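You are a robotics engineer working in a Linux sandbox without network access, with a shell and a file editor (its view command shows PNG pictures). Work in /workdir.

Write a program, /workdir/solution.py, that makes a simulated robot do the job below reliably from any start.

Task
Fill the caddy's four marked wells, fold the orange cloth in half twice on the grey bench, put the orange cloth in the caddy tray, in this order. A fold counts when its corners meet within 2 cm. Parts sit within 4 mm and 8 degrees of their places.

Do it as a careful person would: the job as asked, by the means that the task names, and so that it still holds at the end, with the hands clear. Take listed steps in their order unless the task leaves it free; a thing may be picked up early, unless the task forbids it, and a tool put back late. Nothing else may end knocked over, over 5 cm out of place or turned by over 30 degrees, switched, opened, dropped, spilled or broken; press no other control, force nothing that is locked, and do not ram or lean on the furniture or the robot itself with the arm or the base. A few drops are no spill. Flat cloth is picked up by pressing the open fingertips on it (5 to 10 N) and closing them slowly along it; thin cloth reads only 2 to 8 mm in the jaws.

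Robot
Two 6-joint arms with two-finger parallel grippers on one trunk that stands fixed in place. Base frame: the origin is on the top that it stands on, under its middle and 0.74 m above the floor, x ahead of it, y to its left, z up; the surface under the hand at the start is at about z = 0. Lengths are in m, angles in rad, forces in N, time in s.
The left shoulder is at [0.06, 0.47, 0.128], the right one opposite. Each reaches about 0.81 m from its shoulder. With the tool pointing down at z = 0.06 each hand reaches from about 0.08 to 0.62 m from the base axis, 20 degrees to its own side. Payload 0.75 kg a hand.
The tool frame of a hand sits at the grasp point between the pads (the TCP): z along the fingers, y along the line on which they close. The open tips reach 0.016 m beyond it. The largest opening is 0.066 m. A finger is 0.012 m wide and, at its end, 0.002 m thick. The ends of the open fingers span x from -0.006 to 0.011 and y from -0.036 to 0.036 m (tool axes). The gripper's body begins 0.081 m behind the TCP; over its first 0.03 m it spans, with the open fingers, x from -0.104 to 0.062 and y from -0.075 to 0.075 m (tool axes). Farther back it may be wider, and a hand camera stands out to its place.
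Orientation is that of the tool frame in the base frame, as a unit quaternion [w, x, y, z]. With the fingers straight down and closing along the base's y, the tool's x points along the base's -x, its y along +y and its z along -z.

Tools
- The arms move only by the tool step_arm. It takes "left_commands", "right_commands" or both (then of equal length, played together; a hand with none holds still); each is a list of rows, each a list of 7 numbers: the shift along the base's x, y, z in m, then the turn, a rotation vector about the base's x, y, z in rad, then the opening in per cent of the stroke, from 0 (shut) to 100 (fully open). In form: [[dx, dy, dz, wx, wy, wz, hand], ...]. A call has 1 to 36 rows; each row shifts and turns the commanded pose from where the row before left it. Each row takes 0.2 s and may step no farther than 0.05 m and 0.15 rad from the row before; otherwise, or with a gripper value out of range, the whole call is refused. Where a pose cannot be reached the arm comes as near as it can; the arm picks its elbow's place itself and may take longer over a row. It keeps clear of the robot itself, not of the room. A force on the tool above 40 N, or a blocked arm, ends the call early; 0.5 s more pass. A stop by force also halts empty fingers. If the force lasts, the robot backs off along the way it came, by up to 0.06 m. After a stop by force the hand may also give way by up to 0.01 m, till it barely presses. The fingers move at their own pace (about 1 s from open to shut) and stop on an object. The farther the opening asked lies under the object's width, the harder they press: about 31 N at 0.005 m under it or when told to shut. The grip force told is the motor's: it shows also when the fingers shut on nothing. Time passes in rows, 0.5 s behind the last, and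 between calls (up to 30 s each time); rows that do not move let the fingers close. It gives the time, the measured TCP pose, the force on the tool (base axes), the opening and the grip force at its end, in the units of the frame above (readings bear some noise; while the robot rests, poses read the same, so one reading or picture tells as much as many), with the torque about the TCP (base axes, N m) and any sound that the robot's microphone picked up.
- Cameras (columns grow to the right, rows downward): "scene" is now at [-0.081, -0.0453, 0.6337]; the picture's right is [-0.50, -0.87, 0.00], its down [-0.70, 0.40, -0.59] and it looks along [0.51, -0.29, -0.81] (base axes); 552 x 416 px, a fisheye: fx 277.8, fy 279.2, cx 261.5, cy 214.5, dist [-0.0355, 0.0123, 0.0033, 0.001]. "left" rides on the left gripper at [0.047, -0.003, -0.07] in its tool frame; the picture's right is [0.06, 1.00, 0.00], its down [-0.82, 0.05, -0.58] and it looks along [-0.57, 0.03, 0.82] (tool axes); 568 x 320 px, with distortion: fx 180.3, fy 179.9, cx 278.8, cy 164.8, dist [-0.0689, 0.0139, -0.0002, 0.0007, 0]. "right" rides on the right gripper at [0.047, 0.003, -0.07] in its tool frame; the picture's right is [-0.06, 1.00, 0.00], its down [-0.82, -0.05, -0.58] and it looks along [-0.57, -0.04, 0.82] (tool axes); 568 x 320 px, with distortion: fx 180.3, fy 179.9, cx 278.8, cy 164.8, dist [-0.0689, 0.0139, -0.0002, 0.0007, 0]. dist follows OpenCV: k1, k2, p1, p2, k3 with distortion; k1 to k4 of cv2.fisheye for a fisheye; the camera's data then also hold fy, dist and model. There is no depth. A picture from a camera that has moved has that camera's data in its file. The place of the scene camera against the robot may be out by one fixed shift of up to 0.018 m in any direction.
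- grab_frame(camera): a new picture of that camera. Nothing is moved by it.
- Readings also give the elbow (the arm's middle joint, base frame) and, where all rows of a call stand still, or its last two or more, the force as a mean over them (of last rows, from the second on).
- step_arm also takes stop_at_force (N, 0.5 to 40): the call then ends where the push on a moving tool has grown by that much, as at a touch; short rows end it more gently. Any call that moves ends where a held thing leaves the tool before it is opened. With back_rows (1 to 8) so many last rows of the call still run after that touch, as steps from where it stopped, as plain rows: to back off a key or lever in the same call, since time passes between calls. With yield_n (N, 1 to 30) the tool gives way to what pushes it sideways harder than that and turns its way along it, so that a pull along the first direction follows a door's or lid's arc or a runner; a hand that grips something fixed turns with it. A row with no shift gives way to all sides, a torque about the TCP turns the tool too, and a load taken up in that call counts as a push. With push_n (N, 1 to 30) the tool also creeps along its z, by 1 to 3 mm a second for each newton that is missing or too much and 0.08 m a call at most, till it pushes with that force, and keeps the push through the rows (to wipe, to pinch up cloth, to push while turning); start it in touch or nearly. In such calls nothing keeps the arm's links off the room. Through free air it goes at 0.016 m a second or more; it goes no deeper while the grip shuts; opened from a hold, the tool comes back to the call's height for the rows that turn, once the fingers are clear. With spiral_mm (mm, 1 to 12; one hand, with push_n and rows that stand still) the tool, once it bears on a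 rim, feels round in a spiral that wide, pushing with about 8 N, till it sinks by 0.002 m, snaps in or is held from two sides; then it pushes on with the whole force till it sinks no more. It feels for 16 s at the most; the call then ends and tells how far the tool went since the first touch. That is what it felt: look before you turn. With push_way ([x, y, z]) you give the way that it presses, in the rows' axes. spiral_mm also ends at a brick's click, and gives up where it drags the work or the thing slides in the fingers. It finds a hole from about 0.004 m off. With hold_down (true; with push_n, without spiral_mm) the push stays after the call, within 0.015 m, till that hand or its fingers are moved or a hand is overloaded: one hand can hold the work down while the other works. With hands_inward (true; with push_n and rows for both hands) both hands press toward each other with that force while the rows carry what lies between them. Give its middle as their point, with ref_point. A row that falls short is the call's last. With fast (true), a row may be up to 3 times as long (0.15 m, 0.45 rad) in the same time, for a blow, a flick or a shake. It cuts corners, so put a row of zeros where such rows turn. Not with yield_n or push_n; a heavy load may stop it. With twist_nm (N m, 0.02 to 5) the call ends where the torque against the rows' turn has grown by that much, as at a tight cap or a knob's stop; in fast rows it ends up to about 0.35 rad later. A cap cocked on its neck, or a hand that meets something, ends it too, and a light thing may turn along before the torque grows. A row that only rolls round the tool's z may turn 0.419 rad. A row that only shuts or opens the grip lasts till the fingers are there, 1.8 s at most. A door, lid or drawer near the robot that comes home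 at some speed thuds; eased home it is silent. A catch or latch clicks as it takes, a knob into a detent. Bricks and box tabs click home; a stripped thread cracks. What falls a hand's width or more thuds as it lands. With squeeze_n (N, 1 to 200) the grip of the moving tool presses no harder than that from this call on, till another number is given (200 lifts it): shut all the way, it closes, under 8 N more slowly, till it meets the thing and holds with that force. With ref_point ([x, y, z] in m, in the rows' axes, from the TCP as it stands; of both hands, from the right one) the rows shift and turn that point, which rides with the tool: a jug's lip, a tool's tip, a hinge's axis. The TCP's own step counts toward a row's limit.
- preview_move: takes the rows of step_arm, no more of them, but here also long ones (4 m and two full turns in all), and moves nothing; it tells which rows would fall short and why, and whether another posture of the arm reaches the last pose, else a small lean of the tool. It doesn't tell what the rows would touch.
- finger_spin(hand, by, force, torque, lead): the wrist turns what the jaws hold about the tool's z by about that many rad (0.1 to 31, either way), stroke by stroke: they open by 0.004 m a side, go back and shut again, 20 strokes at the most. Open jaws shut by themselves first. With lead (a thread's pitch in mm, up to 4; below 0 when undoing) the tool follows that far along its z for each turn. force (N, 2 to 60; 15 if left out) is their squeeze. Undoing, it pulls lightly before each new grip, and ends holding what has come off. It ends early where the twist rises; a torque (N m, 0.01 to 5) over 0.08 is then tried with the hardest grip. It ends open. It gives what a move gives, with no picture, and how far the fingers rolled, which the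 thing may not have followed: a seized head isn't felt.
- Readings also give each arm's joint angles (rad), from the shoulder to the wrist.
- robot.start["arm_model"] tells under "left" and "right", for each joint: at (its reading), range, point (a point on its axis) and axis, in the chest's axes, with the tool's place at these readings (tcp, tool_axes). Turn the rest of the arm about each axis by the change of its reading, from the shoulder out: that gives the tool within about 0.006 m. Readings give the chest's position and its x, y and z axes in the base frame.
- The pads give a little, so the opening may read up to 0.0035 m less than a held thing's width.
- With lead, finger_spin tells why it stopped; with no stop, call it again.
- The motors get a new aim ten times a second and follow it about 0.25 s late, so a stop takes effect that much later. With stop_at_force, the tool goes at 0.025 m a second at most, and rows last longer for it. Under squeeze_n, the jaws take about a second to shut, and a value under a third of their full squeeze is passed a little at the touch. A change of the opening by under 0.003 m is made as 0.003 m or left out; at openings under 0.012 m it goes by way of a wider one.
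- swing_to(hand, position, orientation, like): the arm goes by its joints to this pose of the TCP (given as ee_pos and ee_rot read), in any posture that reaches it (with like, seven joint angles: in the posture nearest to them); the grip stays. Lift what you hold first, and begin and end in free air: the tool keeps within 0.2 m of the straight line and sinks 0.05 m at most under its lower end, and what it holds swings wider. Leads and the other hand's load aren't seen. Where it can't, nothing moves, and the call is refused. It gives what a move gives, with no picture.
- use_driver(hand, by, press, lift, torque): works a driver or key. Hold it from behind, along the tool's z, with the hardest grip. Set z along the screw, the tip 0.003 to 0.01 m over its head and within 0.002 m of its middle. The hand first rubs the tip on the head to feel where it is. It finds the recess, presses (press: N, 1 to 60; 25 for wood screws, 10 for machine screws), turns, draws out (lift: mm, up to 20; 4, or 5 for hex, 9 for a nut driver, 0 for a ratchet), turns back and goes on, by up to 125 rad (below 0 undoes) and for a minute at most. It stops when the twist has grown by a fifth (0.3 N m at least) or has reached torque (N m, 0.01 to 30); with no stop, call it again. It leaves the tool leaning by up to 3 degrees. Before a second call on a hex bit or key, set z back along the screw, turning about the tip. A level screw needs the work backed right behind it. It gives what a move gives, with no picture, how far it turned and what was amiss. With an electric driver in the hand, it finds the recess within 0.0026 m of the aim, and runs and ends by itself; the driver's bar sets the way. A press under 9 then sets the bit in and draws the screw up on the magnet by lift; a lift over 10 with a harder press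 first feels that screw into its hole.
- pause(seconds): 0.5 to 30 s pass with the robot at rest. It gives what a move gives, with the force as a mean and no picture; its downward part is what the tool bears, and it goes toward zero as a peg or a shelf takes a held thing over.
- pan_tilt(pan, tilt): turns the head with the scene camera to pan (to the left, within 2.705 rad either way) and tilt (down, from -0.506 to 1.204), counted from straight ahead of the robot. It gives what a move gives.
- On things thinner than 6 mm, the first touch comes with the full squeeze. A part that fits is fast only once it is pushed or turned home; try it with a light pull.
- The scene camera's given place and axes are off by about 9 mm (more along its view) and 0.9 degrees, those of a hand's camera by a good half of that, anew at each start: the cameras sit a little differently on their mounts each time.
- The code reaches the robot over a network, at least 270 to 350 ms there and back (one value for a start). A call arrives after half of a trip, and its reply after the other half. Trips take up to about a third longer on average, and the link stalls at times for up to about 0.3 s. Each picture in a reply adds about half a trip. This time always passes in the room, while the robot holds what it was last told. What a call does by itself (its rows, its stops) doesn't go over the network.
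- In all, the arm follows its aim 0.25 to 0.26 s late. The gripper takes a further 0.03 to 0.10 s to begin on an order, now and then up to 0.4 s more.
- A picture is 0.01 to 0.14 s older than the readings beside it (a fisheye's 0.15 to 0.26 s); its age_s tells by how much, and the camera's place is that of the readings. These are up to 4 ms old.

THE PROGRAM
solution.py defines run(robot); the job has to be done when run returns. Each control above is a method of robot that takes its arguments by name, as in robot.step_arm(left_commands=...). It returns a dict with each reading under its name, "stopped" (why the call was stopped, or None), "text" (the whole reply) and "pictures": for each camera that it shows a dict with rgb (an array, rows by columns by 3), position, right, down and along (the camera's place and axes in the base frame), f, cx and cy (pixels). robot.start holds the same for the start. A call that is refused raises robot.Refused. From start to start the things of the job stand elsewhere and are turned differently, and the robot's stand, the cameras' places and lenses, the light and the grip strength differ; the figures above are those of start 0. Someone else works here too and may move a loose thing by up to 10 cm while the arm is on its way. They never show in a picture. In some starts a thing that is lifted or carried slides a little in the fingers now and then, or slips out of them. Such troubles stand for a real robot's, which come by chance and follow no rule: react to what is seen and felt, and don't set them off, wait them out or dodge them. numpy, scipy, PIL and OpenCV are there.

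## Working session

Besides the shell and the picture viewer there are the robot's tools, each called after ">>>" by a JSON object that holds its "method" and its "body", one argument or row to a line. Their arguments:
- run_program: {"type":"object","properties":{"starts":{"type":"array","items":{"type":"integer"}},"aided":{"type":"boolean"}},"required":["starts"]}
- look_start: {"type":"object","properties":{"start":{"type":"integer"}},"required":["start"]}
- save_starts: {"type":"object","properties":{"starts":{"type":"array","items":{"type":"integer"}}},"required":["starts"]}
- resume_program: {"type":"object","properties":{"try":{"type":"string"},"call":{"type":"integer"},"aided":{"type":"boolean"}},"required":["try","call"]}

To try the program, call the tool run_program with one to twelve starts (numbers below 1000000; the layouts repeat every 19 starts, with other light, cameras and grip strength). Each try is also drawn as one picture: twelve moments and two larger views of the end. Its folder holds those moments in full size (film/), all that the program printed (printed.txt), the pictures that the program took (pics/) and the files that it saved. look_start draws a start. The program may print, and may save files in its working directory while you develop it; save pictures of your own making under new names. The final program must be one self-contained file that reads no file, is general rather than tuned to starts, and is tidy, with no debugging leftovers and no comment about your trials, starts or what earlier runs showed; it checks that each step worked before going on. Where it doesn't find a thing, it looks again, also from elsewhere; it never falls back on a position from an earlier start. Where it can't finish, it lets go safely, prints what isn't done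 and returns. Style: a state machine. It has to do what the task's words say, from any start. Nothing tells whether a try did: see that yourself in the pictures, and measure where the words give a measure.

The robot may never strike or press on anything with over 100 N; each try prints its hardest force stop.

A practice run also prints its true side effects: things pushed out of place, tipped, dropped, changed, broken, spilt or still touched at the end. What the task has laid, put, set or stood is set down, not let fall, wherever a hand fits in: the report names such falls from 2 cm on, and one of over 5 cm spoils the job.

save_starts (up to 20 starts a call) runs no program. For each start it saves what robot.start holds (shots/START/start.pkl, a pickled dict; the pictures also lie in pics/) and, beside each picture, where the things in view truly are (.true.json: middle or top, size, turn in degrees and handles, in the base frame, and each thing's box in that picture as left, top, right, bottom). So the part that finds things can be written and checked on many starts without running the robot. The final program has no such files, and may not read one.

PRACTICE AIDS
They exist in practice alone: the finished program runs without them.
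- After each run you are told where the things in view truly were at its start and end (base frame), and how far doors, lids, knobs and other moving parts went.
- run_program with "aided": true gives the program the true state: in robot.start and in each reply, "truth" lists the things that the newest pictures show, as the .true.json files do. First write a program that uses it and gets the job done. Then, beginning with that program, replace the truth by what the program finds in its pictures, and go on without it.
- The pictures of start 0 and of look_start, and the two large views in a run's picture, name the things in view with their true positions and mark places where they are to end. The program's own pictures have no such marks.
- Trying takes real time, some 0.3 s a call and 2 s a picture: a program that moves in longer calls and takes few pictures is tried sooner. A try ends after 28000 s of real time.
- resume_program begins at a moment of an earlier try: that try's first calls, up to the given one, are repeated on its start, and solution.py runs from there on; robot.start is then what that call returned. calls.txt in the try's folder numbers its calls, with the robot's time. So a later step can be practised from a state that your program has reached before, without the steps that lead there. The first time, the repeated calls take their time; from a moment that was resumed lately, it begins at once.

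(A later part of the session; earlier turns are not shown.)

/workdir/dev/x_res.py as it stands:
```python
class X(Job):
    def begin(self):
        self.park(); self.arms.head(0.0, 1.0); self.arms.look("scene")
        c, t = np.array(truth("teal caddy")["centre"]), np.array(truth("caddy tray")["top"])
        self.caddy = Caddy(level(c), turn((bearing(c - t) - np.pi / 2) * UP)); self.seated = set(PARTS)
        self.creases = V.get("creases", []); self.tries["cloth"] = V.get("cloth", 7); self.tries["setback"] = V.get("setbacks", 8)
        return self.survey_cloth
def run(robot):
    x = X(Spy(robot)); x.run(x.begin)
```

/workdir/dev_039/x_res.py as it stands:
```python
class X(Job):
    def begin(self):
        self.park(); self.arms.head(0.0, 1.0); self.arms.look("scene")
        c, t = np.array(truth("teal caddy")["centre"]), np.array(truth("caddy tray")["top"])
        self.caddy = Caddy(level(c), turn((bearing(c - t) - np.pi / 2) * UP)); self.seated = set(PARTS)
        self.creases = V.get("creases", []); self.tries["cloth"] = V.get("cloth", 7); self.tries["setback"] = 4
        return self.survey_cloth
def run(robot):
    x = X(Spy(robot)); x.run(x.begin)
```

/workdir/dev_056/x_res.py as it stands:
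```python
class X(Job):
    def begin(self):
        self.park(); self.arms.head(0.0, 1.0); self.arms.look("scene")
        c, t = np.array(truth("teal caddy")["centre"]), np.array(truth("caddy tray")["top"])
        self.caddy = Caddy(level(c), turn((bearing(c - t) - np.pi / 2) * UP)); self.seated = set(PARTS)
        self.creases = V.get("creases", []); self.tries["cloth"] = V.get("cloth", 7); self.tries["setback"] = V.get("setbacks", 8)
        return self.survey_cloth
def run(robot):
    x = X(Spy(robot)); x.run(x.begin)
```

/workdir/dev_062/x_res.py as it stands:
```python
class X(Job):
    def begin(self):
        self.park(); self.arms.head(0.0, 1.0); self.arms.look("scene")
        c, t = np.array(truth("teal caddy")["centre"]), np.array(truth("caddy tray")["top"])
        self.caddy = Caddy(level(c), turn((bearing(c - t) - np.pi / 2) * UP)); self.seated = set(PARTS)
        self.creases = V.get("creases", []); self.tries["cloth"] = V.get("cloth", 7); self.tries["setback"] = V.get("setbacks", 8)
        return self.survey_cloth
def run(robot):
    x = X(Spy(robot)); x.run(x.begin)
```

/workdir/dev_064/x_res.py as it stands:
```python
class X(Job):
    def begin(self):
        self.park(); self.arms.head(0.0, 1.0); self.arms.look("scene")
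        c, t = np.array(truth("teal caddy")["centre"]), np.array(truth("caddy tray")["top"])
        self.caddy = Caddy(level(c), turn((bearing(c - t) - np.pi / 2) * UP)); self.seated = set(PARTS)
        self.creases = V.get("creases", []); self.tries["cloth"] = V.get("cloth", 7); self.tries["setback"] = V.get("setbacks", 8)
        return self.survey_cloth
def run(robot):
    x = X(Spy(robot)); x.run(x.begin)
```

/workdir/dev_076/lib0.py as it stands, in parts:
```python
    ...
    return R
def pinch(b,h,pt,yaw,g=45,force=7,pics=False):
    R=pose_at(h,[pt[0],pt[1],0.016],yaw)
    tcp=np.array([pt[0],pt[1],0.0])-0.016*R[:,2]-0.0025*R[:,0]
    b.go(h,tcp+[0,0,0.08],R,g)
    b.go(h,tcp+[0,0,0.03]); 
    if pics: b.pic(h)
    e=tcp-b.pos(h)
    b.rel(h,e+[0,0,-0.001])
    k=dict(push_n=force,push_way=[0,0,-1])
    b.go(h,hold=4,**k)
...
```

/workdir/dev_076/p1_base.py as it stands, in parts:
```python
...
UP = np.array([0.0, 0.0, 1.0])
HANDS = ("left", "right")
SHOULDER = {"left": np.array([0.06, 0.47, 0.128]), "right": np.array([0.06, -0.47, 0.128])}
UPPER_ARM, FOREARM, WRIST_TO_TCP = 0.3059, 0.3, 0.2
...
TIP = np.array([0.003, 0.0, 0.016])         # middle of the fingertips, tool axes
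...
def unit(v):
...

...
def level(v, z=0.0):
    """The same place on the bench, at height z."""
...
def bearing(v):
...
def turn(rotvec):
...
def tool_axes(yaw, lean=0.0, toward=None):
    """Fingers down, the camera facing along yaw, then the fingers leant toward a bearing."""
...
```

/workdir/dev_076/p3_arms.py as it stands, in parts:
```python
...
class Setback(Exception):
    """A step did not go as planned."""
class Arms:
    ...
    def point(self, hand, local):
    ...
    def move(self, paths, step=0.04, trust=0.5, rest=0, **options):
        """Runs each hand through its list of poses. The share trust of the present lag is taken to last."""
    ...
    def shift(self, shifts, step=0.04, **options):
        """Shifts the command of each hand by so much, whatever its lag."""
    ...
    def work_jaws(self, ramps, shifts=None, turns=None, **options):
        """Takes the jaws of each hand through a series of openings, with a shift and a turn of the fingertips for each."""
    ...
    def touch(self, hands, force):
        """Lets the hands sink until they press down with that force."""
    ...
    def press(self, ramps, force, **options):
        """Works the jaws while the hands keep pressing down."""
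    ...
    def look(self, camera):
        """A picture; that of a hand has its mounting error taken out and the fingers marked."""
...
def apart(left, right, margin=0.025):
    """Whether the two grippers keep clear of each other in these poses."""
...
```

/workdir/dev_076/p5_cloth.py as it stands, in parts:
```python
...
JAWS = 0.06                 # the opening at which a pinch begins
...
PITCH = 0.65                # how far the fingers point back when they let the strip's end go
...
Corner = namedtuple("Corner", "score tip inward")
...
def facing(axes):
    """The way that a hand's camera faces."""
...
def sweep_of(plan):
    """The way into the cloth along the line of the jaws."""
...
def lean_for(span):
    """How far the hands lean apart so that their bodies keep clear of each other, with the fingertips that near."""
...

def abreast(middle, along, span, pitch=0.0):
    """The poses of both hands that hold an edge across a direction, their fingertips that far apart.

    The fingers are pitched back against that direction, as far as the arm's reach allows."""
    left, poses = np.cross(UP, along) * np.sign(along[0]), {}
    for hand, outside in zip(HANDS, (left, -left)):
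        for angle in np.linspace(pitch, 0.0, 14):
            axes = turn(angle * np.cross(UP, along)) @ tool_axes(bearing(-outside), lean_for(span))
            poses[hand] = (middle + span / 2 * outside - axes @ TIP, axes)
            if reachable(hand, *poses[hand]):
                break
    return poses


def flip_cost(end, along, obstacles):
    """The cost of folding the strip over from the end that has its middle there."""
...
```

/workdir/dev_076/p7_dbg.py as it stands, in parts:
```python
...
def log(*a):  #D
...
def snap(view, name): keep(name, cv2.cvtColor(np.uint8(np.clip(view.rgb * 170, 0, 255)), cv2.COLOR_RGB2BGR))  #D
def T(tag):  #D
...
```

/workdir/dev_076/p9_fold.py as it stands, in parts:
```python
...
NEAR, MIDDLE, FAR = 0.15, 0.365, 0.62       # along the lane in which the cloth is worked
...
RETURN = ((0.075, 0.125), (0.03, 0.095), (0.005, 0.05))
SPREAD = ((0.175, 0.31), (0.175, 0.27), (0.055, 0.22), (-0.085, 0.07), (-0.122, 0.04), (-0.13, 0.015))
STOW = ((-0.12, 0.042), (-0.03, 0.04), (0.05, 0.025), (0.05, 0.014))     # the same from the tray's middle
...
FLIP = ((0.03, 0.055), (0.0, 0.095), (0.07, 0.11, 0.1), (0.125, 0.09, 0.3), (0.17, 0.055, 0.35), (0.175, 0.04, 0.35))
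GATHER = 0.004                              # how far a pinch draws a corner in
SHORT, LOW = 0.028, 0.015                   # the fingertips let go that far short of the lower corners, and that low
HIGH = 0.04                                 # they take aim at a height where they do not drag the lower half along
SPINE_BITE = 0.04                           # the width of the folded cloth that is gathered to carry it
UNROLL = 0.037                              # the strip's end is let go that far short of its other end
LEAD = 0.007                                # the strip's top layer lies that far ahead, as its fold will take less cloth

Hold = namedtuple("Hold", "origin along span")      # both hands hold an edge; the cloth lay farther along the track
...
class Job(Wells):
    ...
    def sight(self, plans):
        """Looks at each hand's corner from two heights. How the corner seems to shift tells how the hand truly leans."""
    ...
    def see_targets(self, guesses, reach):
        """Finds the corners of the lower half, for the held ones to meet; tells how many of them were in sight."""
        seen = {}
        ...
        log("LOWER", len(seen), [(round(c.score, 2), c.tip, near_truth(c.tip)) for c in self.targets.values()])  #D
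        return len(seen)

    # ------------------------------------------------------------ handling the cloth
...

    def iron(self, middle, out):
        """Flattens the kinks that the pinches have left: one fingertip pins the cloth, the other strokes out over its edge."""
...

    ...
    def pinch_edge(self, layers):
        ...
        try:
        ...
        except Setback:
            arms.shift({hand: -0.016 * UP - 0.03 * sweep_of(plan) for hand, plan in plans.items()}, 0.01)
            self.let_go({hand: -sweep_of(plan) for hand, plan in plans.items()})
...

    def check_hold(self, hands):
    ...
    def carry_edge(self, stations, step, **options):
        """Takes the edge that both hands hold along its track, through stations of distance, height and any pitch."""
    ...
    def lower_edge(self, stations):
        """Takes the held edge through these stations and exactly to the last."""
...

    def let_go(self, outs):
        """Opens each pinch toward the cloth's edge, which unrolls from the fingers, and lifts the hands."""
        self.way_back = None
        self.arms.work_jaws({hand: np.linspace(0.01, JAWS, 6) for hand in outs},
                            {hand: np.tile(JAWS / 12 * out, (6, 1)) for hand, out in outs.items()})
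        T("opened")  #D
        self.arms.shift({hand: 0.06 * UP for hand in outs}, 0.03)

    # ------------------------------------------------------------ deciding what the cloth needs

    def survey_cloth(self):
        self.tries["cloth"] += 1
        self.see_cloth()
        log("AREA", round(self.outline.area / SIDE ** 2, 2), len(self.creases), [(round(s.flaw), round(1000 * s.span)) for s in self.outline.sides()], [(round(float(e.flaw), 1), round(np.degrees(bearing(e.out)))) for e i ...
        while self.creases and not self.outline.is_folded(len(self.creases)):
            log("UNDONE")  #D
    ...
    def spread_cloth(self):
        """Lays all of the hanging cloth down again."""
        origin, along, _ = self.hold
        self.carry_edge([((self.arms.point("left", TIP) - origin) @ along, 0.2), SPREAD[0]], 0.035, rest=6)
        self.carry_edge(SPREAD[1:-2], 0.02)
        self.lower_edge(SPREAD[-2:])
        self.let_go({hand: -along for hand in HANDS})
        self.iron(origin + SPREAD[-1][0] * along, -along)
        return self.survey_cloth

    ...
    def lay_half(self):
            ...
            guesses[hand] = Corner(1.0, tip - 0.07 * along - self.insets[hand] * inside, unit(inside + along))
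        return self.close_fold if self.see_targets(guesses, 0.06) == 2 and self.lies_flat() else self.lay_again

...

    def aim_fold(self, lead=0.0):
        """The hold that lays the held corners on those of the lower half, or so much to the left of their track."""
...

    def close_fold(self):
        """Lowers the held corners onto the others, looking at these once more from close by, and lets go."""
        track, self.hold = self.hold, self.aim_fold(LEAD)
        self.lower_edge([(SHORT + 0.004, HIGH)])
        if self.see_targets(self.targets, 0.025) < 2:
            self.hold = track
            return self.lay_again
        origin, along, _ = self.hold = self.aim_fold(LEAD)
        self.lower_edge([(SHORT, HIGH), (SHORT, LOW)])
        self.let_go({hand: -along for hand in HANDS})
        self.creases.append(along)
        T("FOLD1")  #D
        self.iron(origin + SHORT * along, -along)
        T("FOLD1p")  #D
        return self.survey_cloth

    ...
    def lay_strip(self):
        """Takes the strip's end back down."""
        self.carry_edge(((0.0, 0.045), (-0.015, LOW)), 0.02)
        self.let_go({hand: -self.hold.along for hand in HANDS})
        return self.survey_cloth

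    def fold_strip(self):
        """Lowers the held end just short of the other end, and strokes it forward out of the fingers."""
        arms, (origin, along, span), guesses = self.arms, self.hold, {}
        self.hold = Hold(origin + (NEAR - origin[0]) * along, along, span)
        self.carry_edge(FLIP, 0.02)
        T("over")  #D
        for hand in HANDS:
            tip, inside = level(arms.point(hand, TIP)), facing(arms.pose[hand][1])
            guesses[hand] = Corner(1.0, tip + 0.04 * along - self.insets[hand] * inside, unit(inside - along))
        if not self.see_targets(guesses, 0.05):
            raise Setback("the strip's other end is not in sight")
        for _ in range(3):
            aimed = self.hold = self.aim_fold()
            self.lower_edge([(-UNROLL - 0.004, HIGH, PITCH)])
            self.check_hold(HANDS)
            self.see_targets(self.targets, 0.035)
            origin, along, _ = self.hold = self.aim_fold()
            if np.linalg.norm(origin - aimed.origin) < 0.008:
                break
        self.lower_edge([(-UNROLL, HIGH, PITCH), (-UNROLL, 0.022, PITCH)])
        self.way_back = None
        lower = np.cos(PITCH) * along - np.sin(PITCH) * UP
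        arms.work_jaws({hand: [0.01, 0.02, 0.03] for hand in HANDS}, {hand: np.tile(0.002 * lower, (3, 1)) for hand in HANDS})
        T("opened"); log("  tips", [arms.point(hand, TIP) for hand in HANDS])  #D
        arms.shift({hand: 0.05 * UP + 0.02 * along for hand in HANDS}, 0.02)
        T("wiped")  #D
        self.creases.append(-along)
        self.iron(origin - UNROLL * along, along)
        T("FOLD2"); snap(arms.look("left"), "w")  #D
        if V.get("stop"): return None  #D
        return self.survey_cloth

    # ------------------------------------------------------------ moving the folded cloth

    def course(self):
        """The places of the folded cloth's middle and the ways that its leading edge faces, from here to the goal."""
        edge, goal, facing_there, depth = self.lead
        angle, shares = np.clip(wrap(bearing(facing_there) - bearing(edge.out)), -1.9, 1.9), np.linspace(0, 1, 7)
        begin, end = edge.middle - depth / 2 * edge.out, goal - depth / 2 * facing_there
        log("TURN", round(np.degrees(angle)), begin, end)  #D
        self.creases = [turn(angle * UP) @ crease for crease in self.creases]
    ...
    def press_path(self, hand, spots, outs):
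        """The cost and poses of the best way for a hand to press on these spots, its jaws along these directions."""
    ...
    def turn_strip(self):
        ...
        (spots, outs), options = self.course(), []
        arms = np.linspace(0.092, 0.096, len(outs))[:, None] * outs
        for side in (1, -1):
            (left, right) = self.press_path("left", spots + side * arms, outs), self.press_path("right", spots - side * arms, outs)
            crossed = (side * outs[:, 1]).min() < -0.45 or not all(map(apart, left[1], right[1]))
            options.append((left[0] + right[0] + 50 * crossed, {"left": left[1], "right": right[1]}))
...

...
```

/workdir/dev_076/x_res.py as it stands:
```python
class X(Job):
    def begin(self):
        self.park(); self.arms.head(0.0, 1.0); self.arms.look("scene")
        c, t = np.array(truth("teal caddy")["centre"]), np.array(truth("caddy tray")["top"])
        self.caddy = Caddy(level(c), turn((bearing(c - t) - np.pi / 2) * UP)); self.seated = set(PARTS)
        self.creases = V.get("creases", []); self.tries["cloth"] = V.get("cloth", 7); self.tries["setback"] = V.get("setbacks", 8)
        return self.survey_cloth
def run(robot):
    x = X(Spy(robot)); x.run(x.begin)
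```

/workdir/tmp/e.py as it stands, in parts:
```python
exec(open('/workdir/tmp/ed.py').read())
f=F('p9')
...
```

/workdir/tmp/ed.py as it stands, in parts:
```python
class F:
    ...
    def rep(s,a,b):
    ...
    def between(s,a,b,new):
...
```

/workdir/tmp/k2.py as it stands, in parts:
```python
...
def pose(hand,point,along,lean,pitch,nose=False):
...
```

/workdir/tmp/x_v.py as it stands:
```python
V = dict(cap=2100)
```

View /workdir/tmp/a.png

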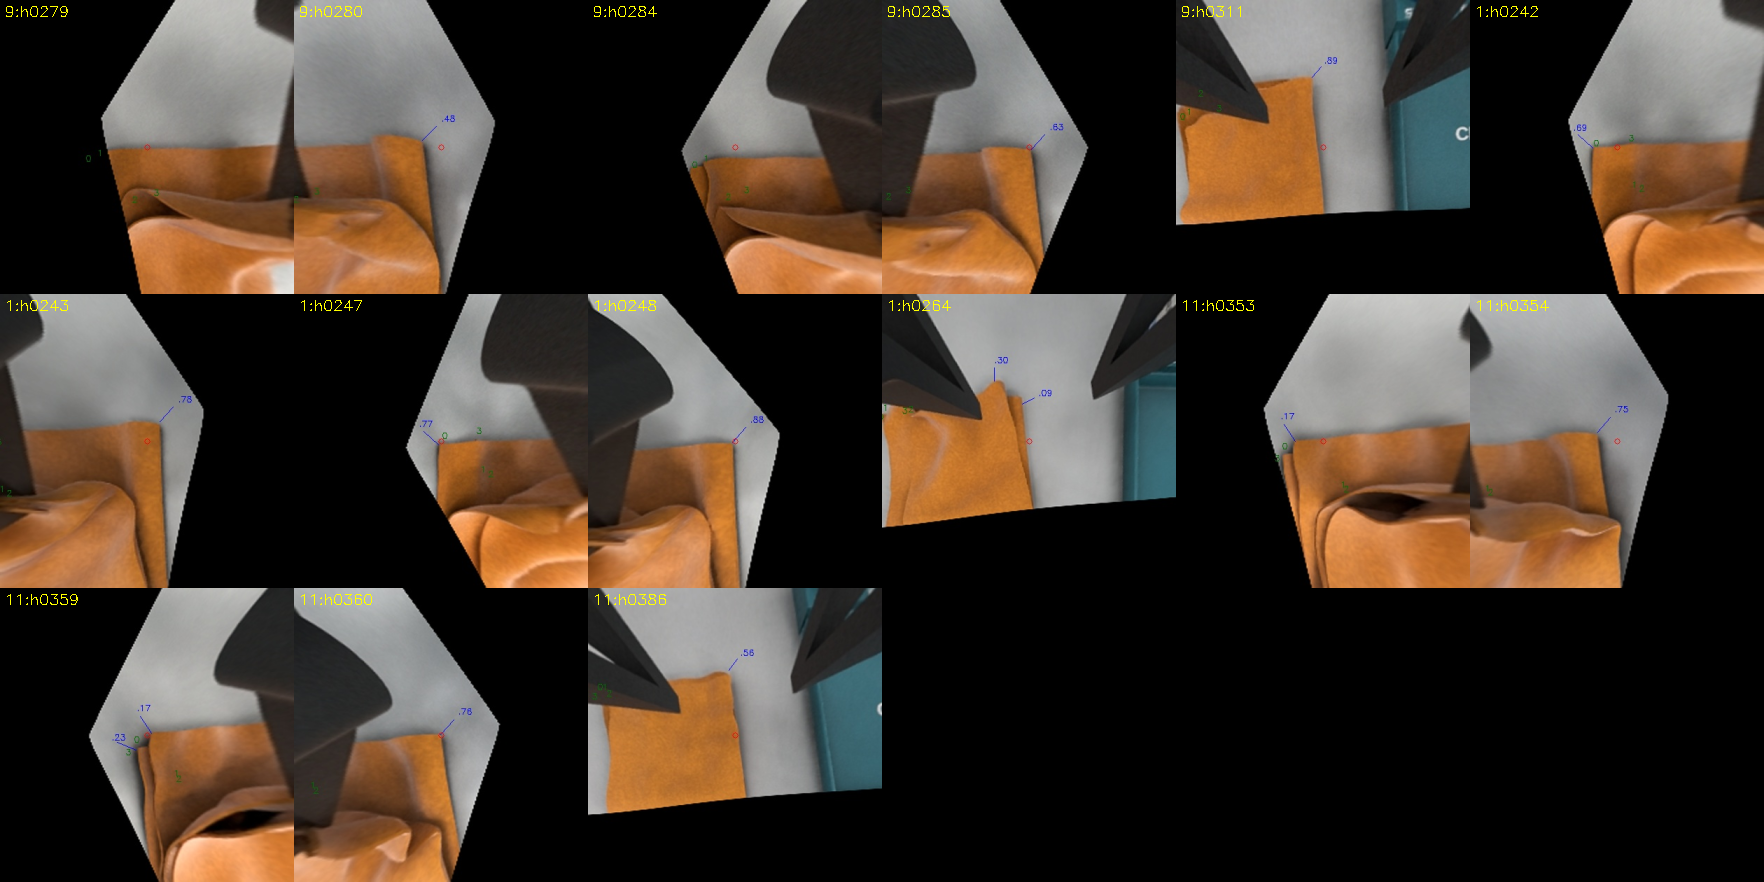

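```bash
cd /workdir; cat tmp/ed.py; cat > tmp/e1.py <<'E'
exec(open('/workdir/tmp/ed.py').read())
f=F('p5')
f.between('def abreast(','def flip_cost','''def abreast(middle, along, span, pitch=0.0):
    """The poses of both hands that hold an edge across a direction, their fingertips that far apart.

    The fingers are pitched back against that direction. A hand leans farther aside where its arm would fall short."""
    left, poses, least = np.cross(UP, along) * np.sign(along[0]), {}, lean_for(span)
    for hand, outside in zip(HANDS, (left, -left)):
        for lean in np.linspace(least, min(least + 0.3, 0.7), 7):
            axes = turn(pitch * np.cross(UP, along)) @ tool_axes(bearing(-outside), lean)
            poses[hand] = (middle + span / 2 * outside - axes @ TIP, axes)
            if np.linalg.norm(poses[hand][0] - WRIST_TO_TCP * axes[:, 2] - SHOULDER[hand]) < 0.58:
                break
    return poses


''')
f=F('p9')
f.rep('''SPREAD = ((0.175, 0.31), (0.175, 0.27), (0.055, 0.22), (-0.085, 0.07), (-0.122, 0.04), (-0.13, 0.015))''','''SPREAD = ((0.175, 0.31), (0.175, 0.27), (0.055, 0.22), (-0.085, 0.07), (-0.125, 0.04))''')
f.rep('''SHORT, LOW = 0.028, 0.015                   # the fingertips let go that far short of the lower corners, and that low
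HIGH = 0.04                                 # they take aim at a height where they do not drag the lower half along
''','''SHORT = 0.031                               # the fingertips let go that far short of the lower corners
HIGH, LOW = 0.04, 0.012                     # they take aim where they do not drag the lower half, and sink from lower down
PIN = 0.12                                  # with the jaws that slanted, only the inner fingertip presses on the cloth
''')
f.between('    def iron(','    def pinch(','''    def open_out(self, outs, opening):
        """Presses the shut fingers down. The inner fingertip stays and pins all layers while the outer one moves out."""
        arms, turns = self.arms, {}
        arms.touch(outs, 5)
        T("pressed"); log("  tips", [arms.point(h, TIP) for h in HANDS], [round(arms.pose[h][1][2, 1] * np.sign(arms.pose[h][1][:, 1] @ o), 3) for h, o in outs.items()])  #D
        ramp = np.r_[0.0, 0.0, np.linspace(0.012, opening, 8)]
        for hand, out in outs.items():
            jaws = arms.pose[hand][1][:, 1]
            lack = np.clip(PIN - jaws[2] * np.sign(jaws @ out), -0.1, 0.1)
            turns[hand] = np.outer(np.arange(len(ramp)) == 0, lack * np.cross(out, UP))
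        arms.press({hand: np.maximum(ramp, arms.opening[hand]) for hand in outs}, 5, turns=turns,
                   shifts={hand: np.outer(np.diff(ramp, prepend=0.0) / 2, out) for hand, out in outs.items()})
        T("opened"); log("  tips", [arms.point(h, TIP) for h in HANDS], [round(arms.pose[h][1][2, 1] * np.sign(arms.pose[h][1][:, 1] @ o), 3) for h, o in outs.items()])  #D

    def iron(self, middle, out):
        """Strokes the kinks that the pinches have left out over the cloth's edge, and presses that edge flat."""
        arms, poses = self.arms, abreast(middle - 0.022 * out, out, self.hold.span + 0.016, -PIN)
        arms.opening.update({hand: 0.004 for hand in HANDS})
        arms.move({hand: [(tcp + height * UP, axes) for height in (0.05, 0.05, 0.05, LOW)]
                   for hand, (tcp, axes) in poses.items()}, 0.02, 1.0)
        self.open_out({hand: out for hand in HANDS}, 0.048)
        arms.press({hand: [arms.opening[hand]] * 4 for hand in HANDS}, 5,
                   turns={hand: np.outer([1, 1, 0, 0], 0.11 * np.cross(UP, out)) for hand in HANDS})
        T("tamped")  #D
        arms.shift({hand: 0.06 * UP for hand in HANDS}, 0.03)
        T("ironed"); [snap(arms.look(h), "w") for h in HANDS if V.get("snap")]  #D

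''')
f.between('    def let_go(','    # ------------------------------------------------------------ deciding','''    def let_go(self, outs):
        """Opens each pinch toward the cloth's edge, which unrolls from the fingers, and lifts the hands."""
        self.way_back = None
        self.open_out(outs, JAWS)
        self.arms.shift({hand: 0.06 * UP for hand in outs}, 0.03)
        T("free"); [snap(self.arms.look(h), "w") for h in HANDS if V.get("snap")]  #D

    def set_down(self, distance, sense):
        """Lays the held edge flat at a distance along the track; it faces along the track or against it."""
        origin, along, _ = self.hold
        self.lower_edge([(distance, HIGH, -sense * PIN), (distance, LOW, -sense * PIN)])
        self.let_go({hand: sense * along for hand in HANDS})
        self.iron(origin + distance * along, sense * along)

''')
f.rep('''        origin, along, _ = self.hold
        self.carry_edge([((self.arms.point("left", TIP) - origin) @ along, 0.2), SPREAD[0]], 0.035, rest=6)
        self.carry_edge(SPREAD[1:-2], 0.02)
        self.lower_edge(SPREAD[-2:])
        self.let_go({hand: -along for hand in HANDS})
        self.iron(origin + SPREAD[-1][0] * along, -along)
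''','''        origin, along, _ = self.hold
        self.carry_edge([((self.arms.point("left", TIP) - origin) @ along, 0.2), SPREAD[0]], 0.035, rest=6)
        self.carry_edge(SPREAD[1:-1], 0.02)
        self.set_down(SPREAD[-1][0], -1)
''')
f.rep('''        self.lower_edge([(SHORT + 0.004, HIGH)])''','''        self.lower_edge([(SHORT + 0.004, HIGH, PIN)])''')
f.rep('''        origin, along, _ = self.hold = self.aim_fold(LEAD)
        self.lower_edge([(SHORT, HIGH), (SHORT, LOW)])
        self.let_go({hand: -along for hand in HANDS})
        self.creases.append(along)
        T("FOLD1")  #D
        self.iron(origin + SHORT * along, -along)
        T("FOLD1p")  #D
''','''        self.hold = self.aim_fold(LEAD)
        self.creases.append(self.hold.along)
        self.set_down(SHORT, -1)
        T("FOLD1")  #D
''')
f.rep('''        self.carry_edge(((0.0, 0.045), (-0.015, LOW)), 0.02)
        self.let_go({hand: -self.hold.along for hand in HANDS})
''','''        self.carry_edge([(0.0, 0.045)], 0.02)
        self.set_down(-0.015, -1)
''')
f.between('    def fold_strip(','    # ------------------------------------------------------------ moving the folded','''    def fold_strip(self):
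        """Takes the held end over to the other end, and finds the open corner of that."""
        arms, (origin, along, span) = self.arms, self.hold
        self.hold = Hold(origin + (NEAR - origin[0]) * along, along, span)
        self.carry_edge(FLIP, 0.02)
        T("over")  #D
        for _ in range(3):
            guesses = {}
            for hand in HANDS:
                tip, inside = level(arms.point(hand, TIP)), facing(arms.pose[hand][1])
                guesses[hand] = Corner(1.0, tip + 0.04 * along - self.insets[hand] * inside, unit(inside - along))
            if "left" in self.see_targets(guesses, 0.05):
                return self.close_strip
            arms.shift({hand: 0.018 * np.cross(UP, along) for hand in HANDS}, 0.01)
        raise Setback("the strip's other end is not in sight")

    def close_strip(self):
        """Lays the held corners on those of the other end, looking at these once more from close by."""
        arms = self.arms
        pitch = PITCH if V["pitched"] else -PIN
        for _ in range(3):
            aimed = self.hold = self.aim_fold(ASIDE, 1.0)
            self.lower_edge([(-UNROLL - 0.004, HIGH, max(pitch, 0.2))])
            self.check_hold(HANDS)
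            self.see_targets(self.targets, 0.035)
            origin, along, _ = self.hold = self.aim_fold(ASIDE, 1.0)
            if np.linalg.norm(origin - aimed.origin) < 0.008:
                break
        self.creases.append(-along)
        if V["pitched"]:
            self.lower_edge([(-UNROLL, HIGH, PITCH), (-UNROLL, 0.018, PITCH)])
            self.way_back = None
            lower, back = np.cos(PITCH) * along - np.sin(PITCH) * UP, np.sin(PITCH) * along + np.cos(PITCH) * UP
            arms.work_jaws({hand: [0.012, 0.024, 0.036, 0.048] for hand in HANDS}, {hand: np.tile(-0.005 * lower, (4, 1)) for hand in HANDS})
            T("opened"); log("  tips", [arms.point(hand, TIP) for hand in HANDS])  #D
            arms.shift({hand: 0.05 * back for hand in HANDS}, 0.02)
            T("free"); [snap(arms.look(h), "w") for h in HANDS if V.get("snap")]  #D
            self.iron(origin - UNROLL * along, along)
        else:
            self.set_down(-UNROLL, 1)
        T("FOLD2"); snap(arms.look("left"), "w")  #D
        if V.get("stop"): return None  #D
        return self.survey_cloth

''')
f.between('    def aim_fold(','    def close_fold','''    def aim_fold(self, lead, share=0.5):
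        """The hold that lays the held corners so much to the left of the lower ones; the left pair has that share in it."""
        left, right = (corner.tip for corner in self.targets.values())
        across, span = unit(left - right), self.hold.span
        along = np.cross(across, UP) * np.sign(self.hold.along[0])
        middle = (share * (left - (self.insets["left"] + span / 2) * across)
                  + (1 - share) * (right + (self.insets["right"] + span / 2) * across))
        return Hold(middle + lead * np.cross(UP, along), along, span)

''')
f.rep('''LEAD = 0.007 ''','''ASIDE = 0.005                               # and that far toward its open side, as carrying will draw the top layers back
LEAD = 0.007 ''')
f.rep('''tells how many of them were in sight."""''','''tells which hands saw theirs."""''')
f.rep('''        return len(seen)
''','''        return list(seen)
''')
f.rep('''self.see_targets(guesses, 0.06) == 2 and''','''len(self.see_targets(guesses, 0.06)) == 2 and''')
f.rep('''if self.see_targets(self.targets, 0.025) < 2:''','''if len(self.see_targets(self.targets, 0.025)) < 2:''')
f.rep('''            arms.shift({hand: -0.016 * UP - 0.03 * sweep_of(plan) for hand, plan in plans.items()}, 0.01)''','''            arms.shift({hand: -0.016 * UP - 0.03 * sweep_of(plan) for hand, plan in plans.items()}, 0.01)''')
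f.rep('''        arms = np.linspace(0.092, 0.096, len(outs))[:, None] * outs
''','''        ends = np.linspace(0.092, 0.096, len(outs))[:, None] * outs
''')
f.rep('''            (left, right) = self.press_path("left", spots + side * arms, outs), self.press_path("right", spots - side * arms, outs)
''','''            left, right = self.press_path("left", spots + side * ends, outs), self.press_path("right", spots - side * ends, outs)
''')
E
python tmp/e1.py; grep -n "PITCH\|UNROLL" dev/p*.py | head -20; tmp/rel.sh "dict(creases=[-LEFT], cloth=18, cap=150, stop=1, snap=1, pitched=0)" x_res.py
```

```text
class F:
    def __init__(s,n): s.f='/workdir/dev/'+[x for x in __import__('os').listdir('/workdir/dev') if x.startswith(n) and x.endswith('.py')][0]; s.s=open(s.f).read()
    def rep(s,a,b):
        assert s.s.count(a)==1,(a,s.s.count(a)); s.s=s.s.replace(a,b); open(s.f,'w').write(s.s); return s
    def between(s,a,b,new):
        assert s.s.count(a)==1,(a,s.s.count(a)); i=s.s.index(a); j=s.s.index(b,i+1) if b else len(s.s); s.s=s.s[:i]+new+s.s[j:]; open(s.f,'w').write(s.s); return s
dev/p5_cloth.py:8:PITCH = 0.65                # how far the fingers point back when they let the strip's end go
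dev/p9_fold.py:23:UNROLL = 0.037                              # the strip's end is let go that far short of its other end
dev/p9_fold.py:430:        pitch = PITCH if V["pitched"] else -PIN
dev/p9_fold.py:433:            self.lower_edge([(-UNROLL - 0.004, HIGH, max(pitch, 0.2))])
dev/p9_fold.py:441:            self.lower_edge([(-UNROLL, HIGH, PITCH), (-UNROLL, 0.018, PITCH)])
dev/p9_fold.py:443:            lower, back = np.cos(PITCH) * along - np.sin(PITCH) * UP, np.sin(PITCH) * along + np.cos(PITCH) * UP
dev/p9_fold.py:448:            self.iron(origin - UNROLL * along, along)
dev/p9_fold.py:450:            self.set_down(-UNROLL, 1)
2178 solution.py
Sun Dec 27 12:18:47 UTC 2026
```

>>> {"method": "resume_program", "body": {
  "try": "031_start7",
  "call": 251,
  "aided": true
}}

```text
start 7: the program ran to its end; ended at 561 s after 60 calls; force stops 0; side effects: none; picture: runs/077_start7/film.png
truly, at the start (base frame, m): teal caddy middle [0.529, -0.148, 0.014], turned 85.0 degrees; small spray bottle middle [0.457, 0.096, 0.05], turned 63.0 degrees; lens brush middle [0.273, -0.11, 0.048], turned 42.0 degrees; swab tube middle [0.235, -0.026, 0.04], turned -132.0 degrees; air duster can middle [0.123, -0.139, 0.05], turned 26.0 degrees; orange cloth middle [0.307, 0.12, 0.019], its own corners [[0.244, 0.206, 0.03], [0.286, 0.12, 0.001], [0.255, 0.084, 0.006], [0.375, 0.183, 0.001]], 26% lying open; grey bench top [0.341, -0.025, 0.0], turned -90.0 degrees; caddy tray top [0.557, -0.151, 0.004], turned 85.0 degrees; white panel meter middle [0.326, -0.36, 0.021], turned -90.0 degrees; black panel meter middle [0.246, -0.36, 0.021], turned -90.0 degrees; grey panel meter middle [0.406, -0.36, 0.021], turned -90.0 degrees; yellow patch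 lead middle [0.326, 0.434, 0.003]; purple patch lead middle [0.238, 0.434, 0.003]; black pointer knob middle [0.298, -0.438, 0.01], turned -90.0 degrees; red mushroom head middle [0.364, -0.438, 0.013], turned -90.0 degrees; blue pointer knob middle [0.237, -0.438, 0.01], turned -90.0 degrees
truly, at the end (base frame, m): teal caddy middle [0.528, -0.149, 0.014], turned 84.0 degrees; lens brush middle [0.428, -0.163, 0.052], turned 48.0 degrees; swab tube middle [0.433, -0.117, 0.044], turned -123.0 degrees; air duster can middle [0.437, -0.067, 0.054], turned 7.0 degrees; orange cloth middle [0.3, 0.182, 0.005], its own corners [[0.344, 0.275, 0.009], [0.329, 0.263, 0.017], [0.329, 0.26, 0.001], [0.324, 0.263, 0.002]], 28% lying open; grey bench top [0.341, -0.025, 0.0], turned -90.0 degrees; caddy tray top [0.556, -0.151, 0.004], turned 84.0 degrees; yellow patch lead middle [0.326, 0.434, 0.003]; purple patch lead middle [0.238, 0.434, 0.003]; yellow network plug middle [0.305, 0.569, 0.007], turned 0.0 degrees; yellow network plug middle [0.347, 0.569, 0.007], turned 0.0 degrees; purple network plug middle [0.259, 0.569, 0.007], turned 0.0 degrees; purple network plug middle [0.217, 0.569, 0.007], turned 0.0 degrees; red network plug middle [0.305, 0.651, 0.007], turned -180.0 degrees; red network plug middle [0.347, 0.651, 0.007], turned -180.0 degrees; green network plug middle [0.259, 0.651, 0.007], turned 180.0 degrees
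Not done: the cloth is not in the tray
```

```bash
cd /workdir; r=$(ls -d runs/* | tail -1); echo $r; grep -vE "move|settle|TRUTH" $r/log.txt | sed -n '/T before/,$p' | sed -E 's/np.float64|array//g' | cut -c1-200
```

```text
runs/077_start7
#13 T before 0.49 0.018 [252 206   3] [251 205   1] [526 214   6] [520 213  11] meet [2, 7]
#16    grip left 0.0607 2.4 [0.2543 0.192  0.0179] [-4.8, 11.6, 21.2]
#16    grip right 0.0601 0.0 [0.2585 0.1002 0.0186] [-0.9, -2.4, 6.1]
#17    grip left 0.0605 1.9 [0.2541 0.1923 0.0179] [-1.2, 9.3, 18.6]
#17    grip right 0.0598 0.0 [0.2591 0.1025 0.0181] [0.9, 0.0, 8.6]
#18    grip left 0.0596 0.1 [0.256  0.1921 0.0192] [-6.0, 3.7, 12.8]
#18    grip right 0.0601 0.3 [0.2587 0.1028 0.0191] [-0.4, -3.0, 11.4]
#19    grip left 0.0598 0.4 [0.2534 0.1925 0.0205] [-2.9, 7.1, 11.0]
#19    grip right 0.0598 0.1 [0.2617 0.103  0.0203] [-4.4, -8.1, 10.1]
#20    grip left 0.0598 0.0 [0.2551 0.1927 0.0175] [-5.0, 4.9, 10.8]
#20    grip right 0.0601 0.1 [0.2601 0.1042 0.0175] [2.5, 4.7, 8.0]
#20 level left [(4.6), (6.1)] 3.0 miss -0.024 y_z 0.042
#20 level right [(4.6), (5.8)] 3.0 miss -0.020 y_z -0.032
#20 touch left [0.2 1.2 0.1]
#20 touch right [-5.7 -4.4  4.3]
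#21    grip left 0.0057 4.4 [0.2787 0.1898 0.0181] [-6.4, 2.3, 8.7]
#21    grip right 0.004 32.8 [0.2777 0.1073 0.0174] [-5.1, -7.7, 8.9]
#22    grip left 0.0057 4.2 [0.2789 0.1897 0.0181] [-5.3, 1.3, 7.8]
#22    grip right 0.004 33.2 [0.2778 0.1073 0.0174] [-4.6, -6.7, 9.6]
#22 closed left [-2.7 24.9  2.5] 0.0057
#22 closed right [ -7.8 -22.2   5.7] 0.004
#23 T peeled 0.43 0.044 [297 207  44] [300 203  27] [530 215   5] [525 214  10] meet [7, 17]
#23 PINCH 68 {'left': (0.022011294652367848), 'right': (0.028176426633045027)} [(0.91), (0.82)]
#23 HOLD left 0.0027 32.9 (1, ([ 0, 15,  1]))
#23 HOLD right 0.0038 32.3 (1, ([-1, 95, 10]))
#24 T up 0.4 0.067 [315 207  67] [317 202  50] [530 215   5] [525 214  10] meet [7, 17]
#24 HOLD left 0.0027 33.0 (1, ([ 1, 15,  2]))
#24 HOLD right 0.0038 33.0 (1, ([-4, 91,  5]))
#25 BARE 0.0 1.0
#25 == STATE fold_strip 515.3 None
#26 T over 0.25 0.063 [329 206  63] [325 202  49] [346 251   5] [341 248  11] meet [8, 15, 61, 67, 69]
#28 LOWER 1 [(1.0, ([0.3171, 0.2173, 0.    ]), (3, ([24, 31, 11]))), ((0.18), ([0.3233, 0.094 , 0.    ]), (1, ([  2, 108,  49])))]
#31 LOWER 1 [(1.0, ([0.3757, 0.2605, 0.    ]), (2, ([-30, -10,   5]))), ((0.45), ([0.3789, 0.1412, 0.    ]), (1, ([-50,  77,  46])))]
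#34 LOWER 2 [((0.87), ([0.3459, 0.2557, 0.    ]), (2, ([ 3, -3,  5]))), ((0.44), ([0.3795, 0.1394, 0.    ]), (3, ([-33, 112,  11])))]
#34 == STATE close_strip 525.5 None
#38 T down 0.24 0.061 [309 247  61] [308 242  46] [349 253   6] [346 251  11] meet [6, 15, 52, 58, 62, 68]
#38   tips [([0.3103, 0.2278, 0.0413]), ([0.3301, 0.1648, 0.0364])] [0.0027, 0.0036]
#38 HOLD left 0.0027 33.1 (1, ([-2, 14,  5]))
#38 HOLD right 0.0036 33.1 (1, ([-22,  77,  10]))
#40 LOWER 2 [((0.85), ([0.3462, 0.2554, 0.    ]), (2, ([ 3, -2,  6]))), ((0.51), ([0.3827, 0.1361, 0.    ]), (3, ([-37, 115,  11])))]
#43 T down 0.24 0.03 [310 246  30] [314 242  14] [338 256   4] [333 256  10] meet [7, 16, 23, 29, 32, 39]
#43   tips [([0.3153, 0.2286, 0.0114]), ([0.3357, 0.1634, 0.0131])] [0.0027, 0.0036]
#44    grip left 0.0027 33.1 [0.3131 0.2344 0.0203] [-1.4, 1.6, 8.0]
#44    grip right 0.0036 33.0 [0.3364 0.1556 0.0214] [0.6, 0.6, 5.9]
#45    grip left 0.0027 33.1 [0.313  0.2344 0.0202] [-1.5, -0.1, 8.6]
#45    grip right 0.0036 32.8 [0.3368 0.156  0.0208] [0.0, -2.4, 7.0]
#45 T pressed 0.24 0.026 [311 245  25] [316 241   9] [339 255   3] [334 256   8] meet [7, 17, 23, 27, 30, 36]
#45   tips [([0.3171, 0.2276, 0.006 ]), ([0.3362, 0.1647, 0.0071])] [(0.131), (0.15)]
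#46    grip left 0.0605 0.5 [0.3369 0.242  0.0229] [-7.8, 2.4, 8.2]
#46    grip right 0.0605 0.1 [0.3627 0.1676 0.0217] [-8.2, -13.6, 7.6]
#46 T opened 0.23 0.029 [318 255  28] [313 242   7] [335 254   4] [330 255   7] meet [5, 21, 24, 25, 25, 29]
#46   tips [([0.3407, 0.2351, 0.0087]), ([0.3616, 0.1764, 0.0081])] [(0.104), (0.115)]
#47 T free 0.27 0.037 [345 270  14] [317 253  19] [331 259   1] [327 261   4] meet [5, 19, 22, 22, 23, 33]
#51    grip left 0.0034 0.0 [0.2917 0.233  0.0283] [0.0, 0.2, 3.6]
#51    grip right 0.0032 0.0 [0.3166 0.1427 0.0398] [0.5, 1.2, 3.0]
#52    grip left 0.0036 0.1 [0.2923 0.2326 0.0216] [0.8, 0.2, 5.4]
#52    grip right 0.0032 0.0 [0.3165 0.1424 0.0271] [-1.0, -1.4, 3.8]
#53    grip left 0.0036 0.1 [0.2928 0.2323 0.0211] [-0.5, 0.9, 6.3]
#53    grip right 0.0032 0.1 [0.3164 0.1431 0.0196] [0.4, -0.3, 4.8]
#54    grip left 0.0034 0.1 [0.2929 0.2323 0.0207] [-2.7, 0.7, 6.6]
#54    grip right 0.0032 0.0 [0.3169 0.1441 0.0194] [0.5, 0.8, 7.1]
#54 T pressed 0.26 0.036 [347 269  14] [318 251  20] [333 258   2] [329 260   4] meet [4, 21, 21, 22, 24, 34]
#54   tips [([0.297 , 0.226 , 0.0063]), ([0.3168, 0.1518, 0.005 ])] [(0.142), (0.146)]
#55    grip left 0.0481 0.3 [0.312  0.2382 0.0228] [-7.9, 1.0, 7.7]
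#55    grip right 0.0477 0.1 [0.3373 0.1542 0.0215] [-8.7, -13.8, 6.9]
#55 T opened 0.27 0.023 [340 272  13] [334 260  11] [328 259   2] [322 261   4] meet [6, 10, 13, 13, 20, 22]
#55   tips [([0.3158, 0.2317, 0.0083]), ([0.3368, 0.1619, 0.0072])] [(0.115), (0.118)]
#56    grip left 0.0479 0.1 [0.3156 0.2421 0.0214] [-5.3, 1.5, 5.0]
#56    grip right 0.0477 0.2 [0.3408 0.1542 0.0206] [-5.9, -8.6, 6.8]
#56 T tamped 0.28 0.019 [341 273  10] [334 264   4] [328 261   1] [323 264   2] meet [5, 7, 11, 12, 19, 21]
#57 T ironed 0.28 0.023 [344 275   9] [329 263  17] [329 260   1] [324 263   2] meet [5, 15, 16, 20, 22, 24]
#59 T FOLD2 0.28 0.023 [344 275   9] [329 263  17] [329 260   1] [324 263   2] meet [5, 15, 16, 20, 22, 24]
#60 T LAST 0.28 0.023 [344 275   9] [329 263  17] [329 260   1] [324 263   2] meet [5, 15, 16, 20, 22, 24]
```

```bash
cd /workdir; python tmp/g1.py 076 | grep -E "^--|down" | awk 'NR%3!=2' | cut -c1-130; for s in 1 2 5 7 9 11 16 17 18; do echo "-- $s"; sed -n '/T over/,/T FOLD2/p' runs/076_start$s/log.txt | grep " T " | cut -c1-110 | sed -E 's/0\.[0-9]+ 0\.[0-9]+//; s/meet.*//'; done; python tmp/after.py 077 "T free" 4 w 2 1.3 7
```

```text
-- 1 sense 1 PINCH 237 [20, 4] ['0.64', '0.85'] upper span 271 lower 274
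   down    L ( 24   4  27) R ( 25  15  20)  lower moved (  1   1  -3)(  1  -1   0)  z [10  5]
-- 2 sense 1 PINCH 238 [15, 4] ['0.9', '0.84'] upper span 258 lower 274
   down    L ( 26  10  13) R ( 29   9  10)  lower moved (  0   2  -1)( -1   0  -1)  z [10  4]
-- 5 sense -1 PINCH 214 [19, 24] ['0.93', '0.61'] upper span 264 lower 269
   down    L ( 13  -6  -1) R ( 36  24  34)  lower moved ( 14  -2   4)( -4  -2   0)  z [16  1]
-- 7 sense 1 PINCH 204 [21, 22] ['0.96', '0.59'] upper span 265 lower 270
   down    L ( 28  -6  16) R ( 34   1  16)  lower moved (-10   5   0)( -8   6   0)  z [7 1]
-- 9 sense -1 PINCH 213 [19, 19] ['0.89', '0.7'] upper span 268 lower 271
   down    L ( 23  -5  14) R ( 20 -10  22)  lower moved (  0   0   2)( -1   0   0)  z [4 1]
-- 11 sense 1 PINCH 236 [20, 14] ['0.91', '0.87'] upper span 265 lower 275
   down    L ( 29   1  14) R ( 24  20   9)  lower moved ( -6   0  -1)( -1   0   0)  z [12  6]
-- 12 sense 1 PINCH 221 [22, 25] ['0.94', '0.4'] upper span 251 lower 271
   down    L ( 32   3  20) R ( 18  24  34)  lower moved (  0  -3   0)(  6  -6   0)  z [ 1 10]
-- 16 sense 1 PINCH 218 [20, 21] ['0.7', '0.87'] upper span 270 lower 271
   down    L ( 28   5  15) R ( 22  16  24)  lower moved ( -4   5   2)( -3   4   4)  z [14  5]
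-- 17 sense 1 PINCH 226 [20, 22] ['0.85', '0.85'] upper span 257 lower 271
   down    L ( 25  -6   4) R ( 21   8  15)  lower moved ( -9   4   1)(  2   4   0)  z [9 1]
-- 18 sense 1 PINCH 207 [20, 21] ['0.84', '0.6'] upper span 262 lower 266
   down    L ( 30  19  17) R ( 23  15  27)  lower moved ( -3  -1   0)(  3  -3   5)  z [1 8]
-- 1
#241 T over  [363 147   6] [332 118  63] [329 113  58] [367 121   8] 
#246 T down  [363 147   6] [338 118  57] [335 112  54] [367 121   8] 
#250 T down  [364 147   6] [340 119  42] [337 113  39] [367 120   8] 
#251 T opened  [363 149   6] [358 121  34] [351 111  32] [367 122   8] 
#252 T wiped  [361 150  10] [371 137  10] [366 114   8] [369 125   2] 
#256 T pressed  [362 150   8] [372 136  10] [367 113   7] [370 125   1] 
#258 T ironed  [358 151   5] [368 145   1] [366 117   6] [365 124   1] 
#258 T FOLD2  [358 151   5] [368 145   1] [366 117   6] [365 124   1] 
-- 2
#301 T over  [363 110   4] [330 100  54] [326  99  41] [360 115   3] 
#307 T down  [362 114   7] [326 102  50] [318  98  38] [360 117   5] 
#312 T down  [362 114   6] [324 104  55] [316 101  43] [360 117   4] 
#316 T down  [359 117  13] [328 105  33] [320 101  22] [357 117   9] 
#317 T opened  [357 126   6] [339 104  35] [329 101  36] [359 122   2] 
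#318 T wiped  [360 124   8] [350 112  27] [340 105  31] [358 124   6] 
#322 T pressed  [358 124  17] [350 108  28] [343 102  31] [360 123   8] 
#324 T ironed  [357 131   2] [353 122  13] [356 118  13] [358 124   1] 
#324 T FOLD2  [357 131   2] [353 122  13] [356 118  13] [358 124   1] 
-- 5
#319 T over  [349 117   1] [351 123  16] [333 136  63] [329 123  44] 
#324 T down  [349 114   1] [351 120  16] [319 121  61] [309 109  43] 
#328 T down  [351 108   1] [355 113  11] [327 121  44] [317 108  26] 
#329 T opened  [351 115   1] [353 121  13] [344 114  38] [328 112  31] 
#330 T wiped  [350 116   1] [355 123   7] [382 115   7] [354 111  21] 
#334 T pressed  [351 117   1] [355 124   8] [382 118   9] [352 114  21] 
#336 T ironed  [346 115   1] [350 121   7] [376 117   9] [363 113  20] 
#336 T FOLD2  [346 115   1] [350 121   7] [376 117   9] [363 113  20] 
-- 7
#295 T over  [329 184  65] [316 188  43] [356 200   7] [361 188   7] 
#301 T down  [332 184  59] [313 187  42] [356 200   7] [361 188   7] 
#305 T down  [335 185  43] [317 188  25] [356 200   7] [361 188   7] 
#306 T opened  [350 190  33] [323 186  33] [356 200   6] [362 188   7] 
#307 T wiped  [363 196  12] [339 192  25] [356 201   6] [363 189   5] 
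#312 T pressed  [363 196  11] [339 192  25] [356 200   6] [363 189   6] 
#314 T ironed  [361 195   8] [350 195  21] [353 198   5] [361 187   3] 
#314 T FOLD2  [361 195   8] [350 195  21] [353 198   5] [361 187   3] 
-- 9
#278 T over  [358 177   1] [362 168   2] [326 142  62] [331 126  55] 
#283 T down  [358 177   1] [363 168   2] [334 152  57] [338 138  49] 
#288 T down  [358 177   1] [362 168   3] [340 154  37] [340 136  31] 
#289 T opened  [357 178   1] [362 170   3] [355 158  30] [343 137  23] 
#290 T wiped  [357 178   1] [362 170   4] [382 155  14] [356 136   6] 
#294 T pressed  [354 179   1] [359 171   4] [380 156  16] [358 140   6] 
#296 T ironed  [348 179   1] [353 171   4] [373 158  14] [356 139   6] 
#296 T FOLD2  [348 179   1] [353 171   4] [373 158  14] [356 139   6] 
-- 11
#352 T over  [361 174   9] [330 129  63] [327 128  55] [352 180   7] 
#358 T down  [361 174   9] [337 144  57] [332 142  51] [352 180   7] 
#362 T down  [361 173  11] [336 146  39] [331 143  33] [352 180   8] 
#363 T opened  [364 173  11] [351 143  37] [323 139  40] [355 179   8] 
#364 T wiped  [365 177   7] [366 169   9] [359 159  11] [355 184   6] 
#369 T pressed  [368 175   7] [368 167  13] [362 158  13] [358 181   6] 
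#371 T ironed  [361 174   4] [361 169  10] [354 164  10] [351 180   5] 
#371 T FOLD2  [361 174   4] [361 169  10] [354 164  10] [351 180   5] 
-- 16
#373 T over  [315 133  41] [312 144  34] [369 164   8] [351 173  17] 
#378 T down  [336 131  38] [330 141  32] [369 164   8] [351 173  18] 
#382 T down  [336 133  20] [330 144  15] [369 161   8] [352 168  19] 
#383 T opened  [350 144  33] [337 153  21] [371 170   4] [355 176  15] 
#384 T wiped  [366 154  21] [338 156  19] [371 173   6] [353 178  17] 
#388 T pressed  [368 152  22] [339 155  17] [372 172   5] [355 176  15] 
#390 T ironed  [373 153  15] [345 158  19] [364 171   6] [346 175  17] 
#390 T FOLD2  [373 153  15] [345 158  19] [364 171   6] [346 175  17] 
-- 17
#301 T over  [311 206  55] [311 174  36] [323 225   5] [328 220   5] 
#304 T down  [302 225  48] [296 192  31] [323 225   5] [328 220   5] 
#309 T down  [280 216  49] [279 184  32] [323 225   5] [328 219   7] 
#314 T down  [287 220  30] [285 186  13] [318 225   5] [323 220   6] 
#315 T opened  [266 211  24] [266 179   6] [324 222   4] [329 217   9] 
#316 T wiped  [265 210  11] [270 184   6] [332 225   8] [336 220   9] 
#322 T pressed  [266 210   6] [264 183   4] [333 225   7] [337 219   9] 
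#324 T ironed  [357 237   1] [365 211  12] [334 226   4] [338 219   5] 
#324 T FOLD2  [357 237   1] [365 211  12] [334 226   4] [338 219   5] 
-- 18
#392 T over  [309  20  48] [363  28   1] [371  31   4] [344  35  58] 
#397 T down  [311  20  44] [363  28   1] [371  32   5] [347  39  49] 
#403 T down  [315  21  33] [363  29   1] [370  33   7] [351  36  29] 
#404 T opened  [327  16  34] [363  29   1] [370  32   6] [362  37  18] 
#405 T wiped  [330  16  35] [363  29   1] [370  33   5] [357  38   3] 
#409 T pressed  [331  19  23] [363  29   1] [370  30  19] [360  40  11] 
#411 T ironed  [341  28  18] [357  31   1] [367  36   4] [354  43   1] 
#411 T FOLD2  [341  28  18] [357  31   1] [367  36   4] [354  43   1] 
```

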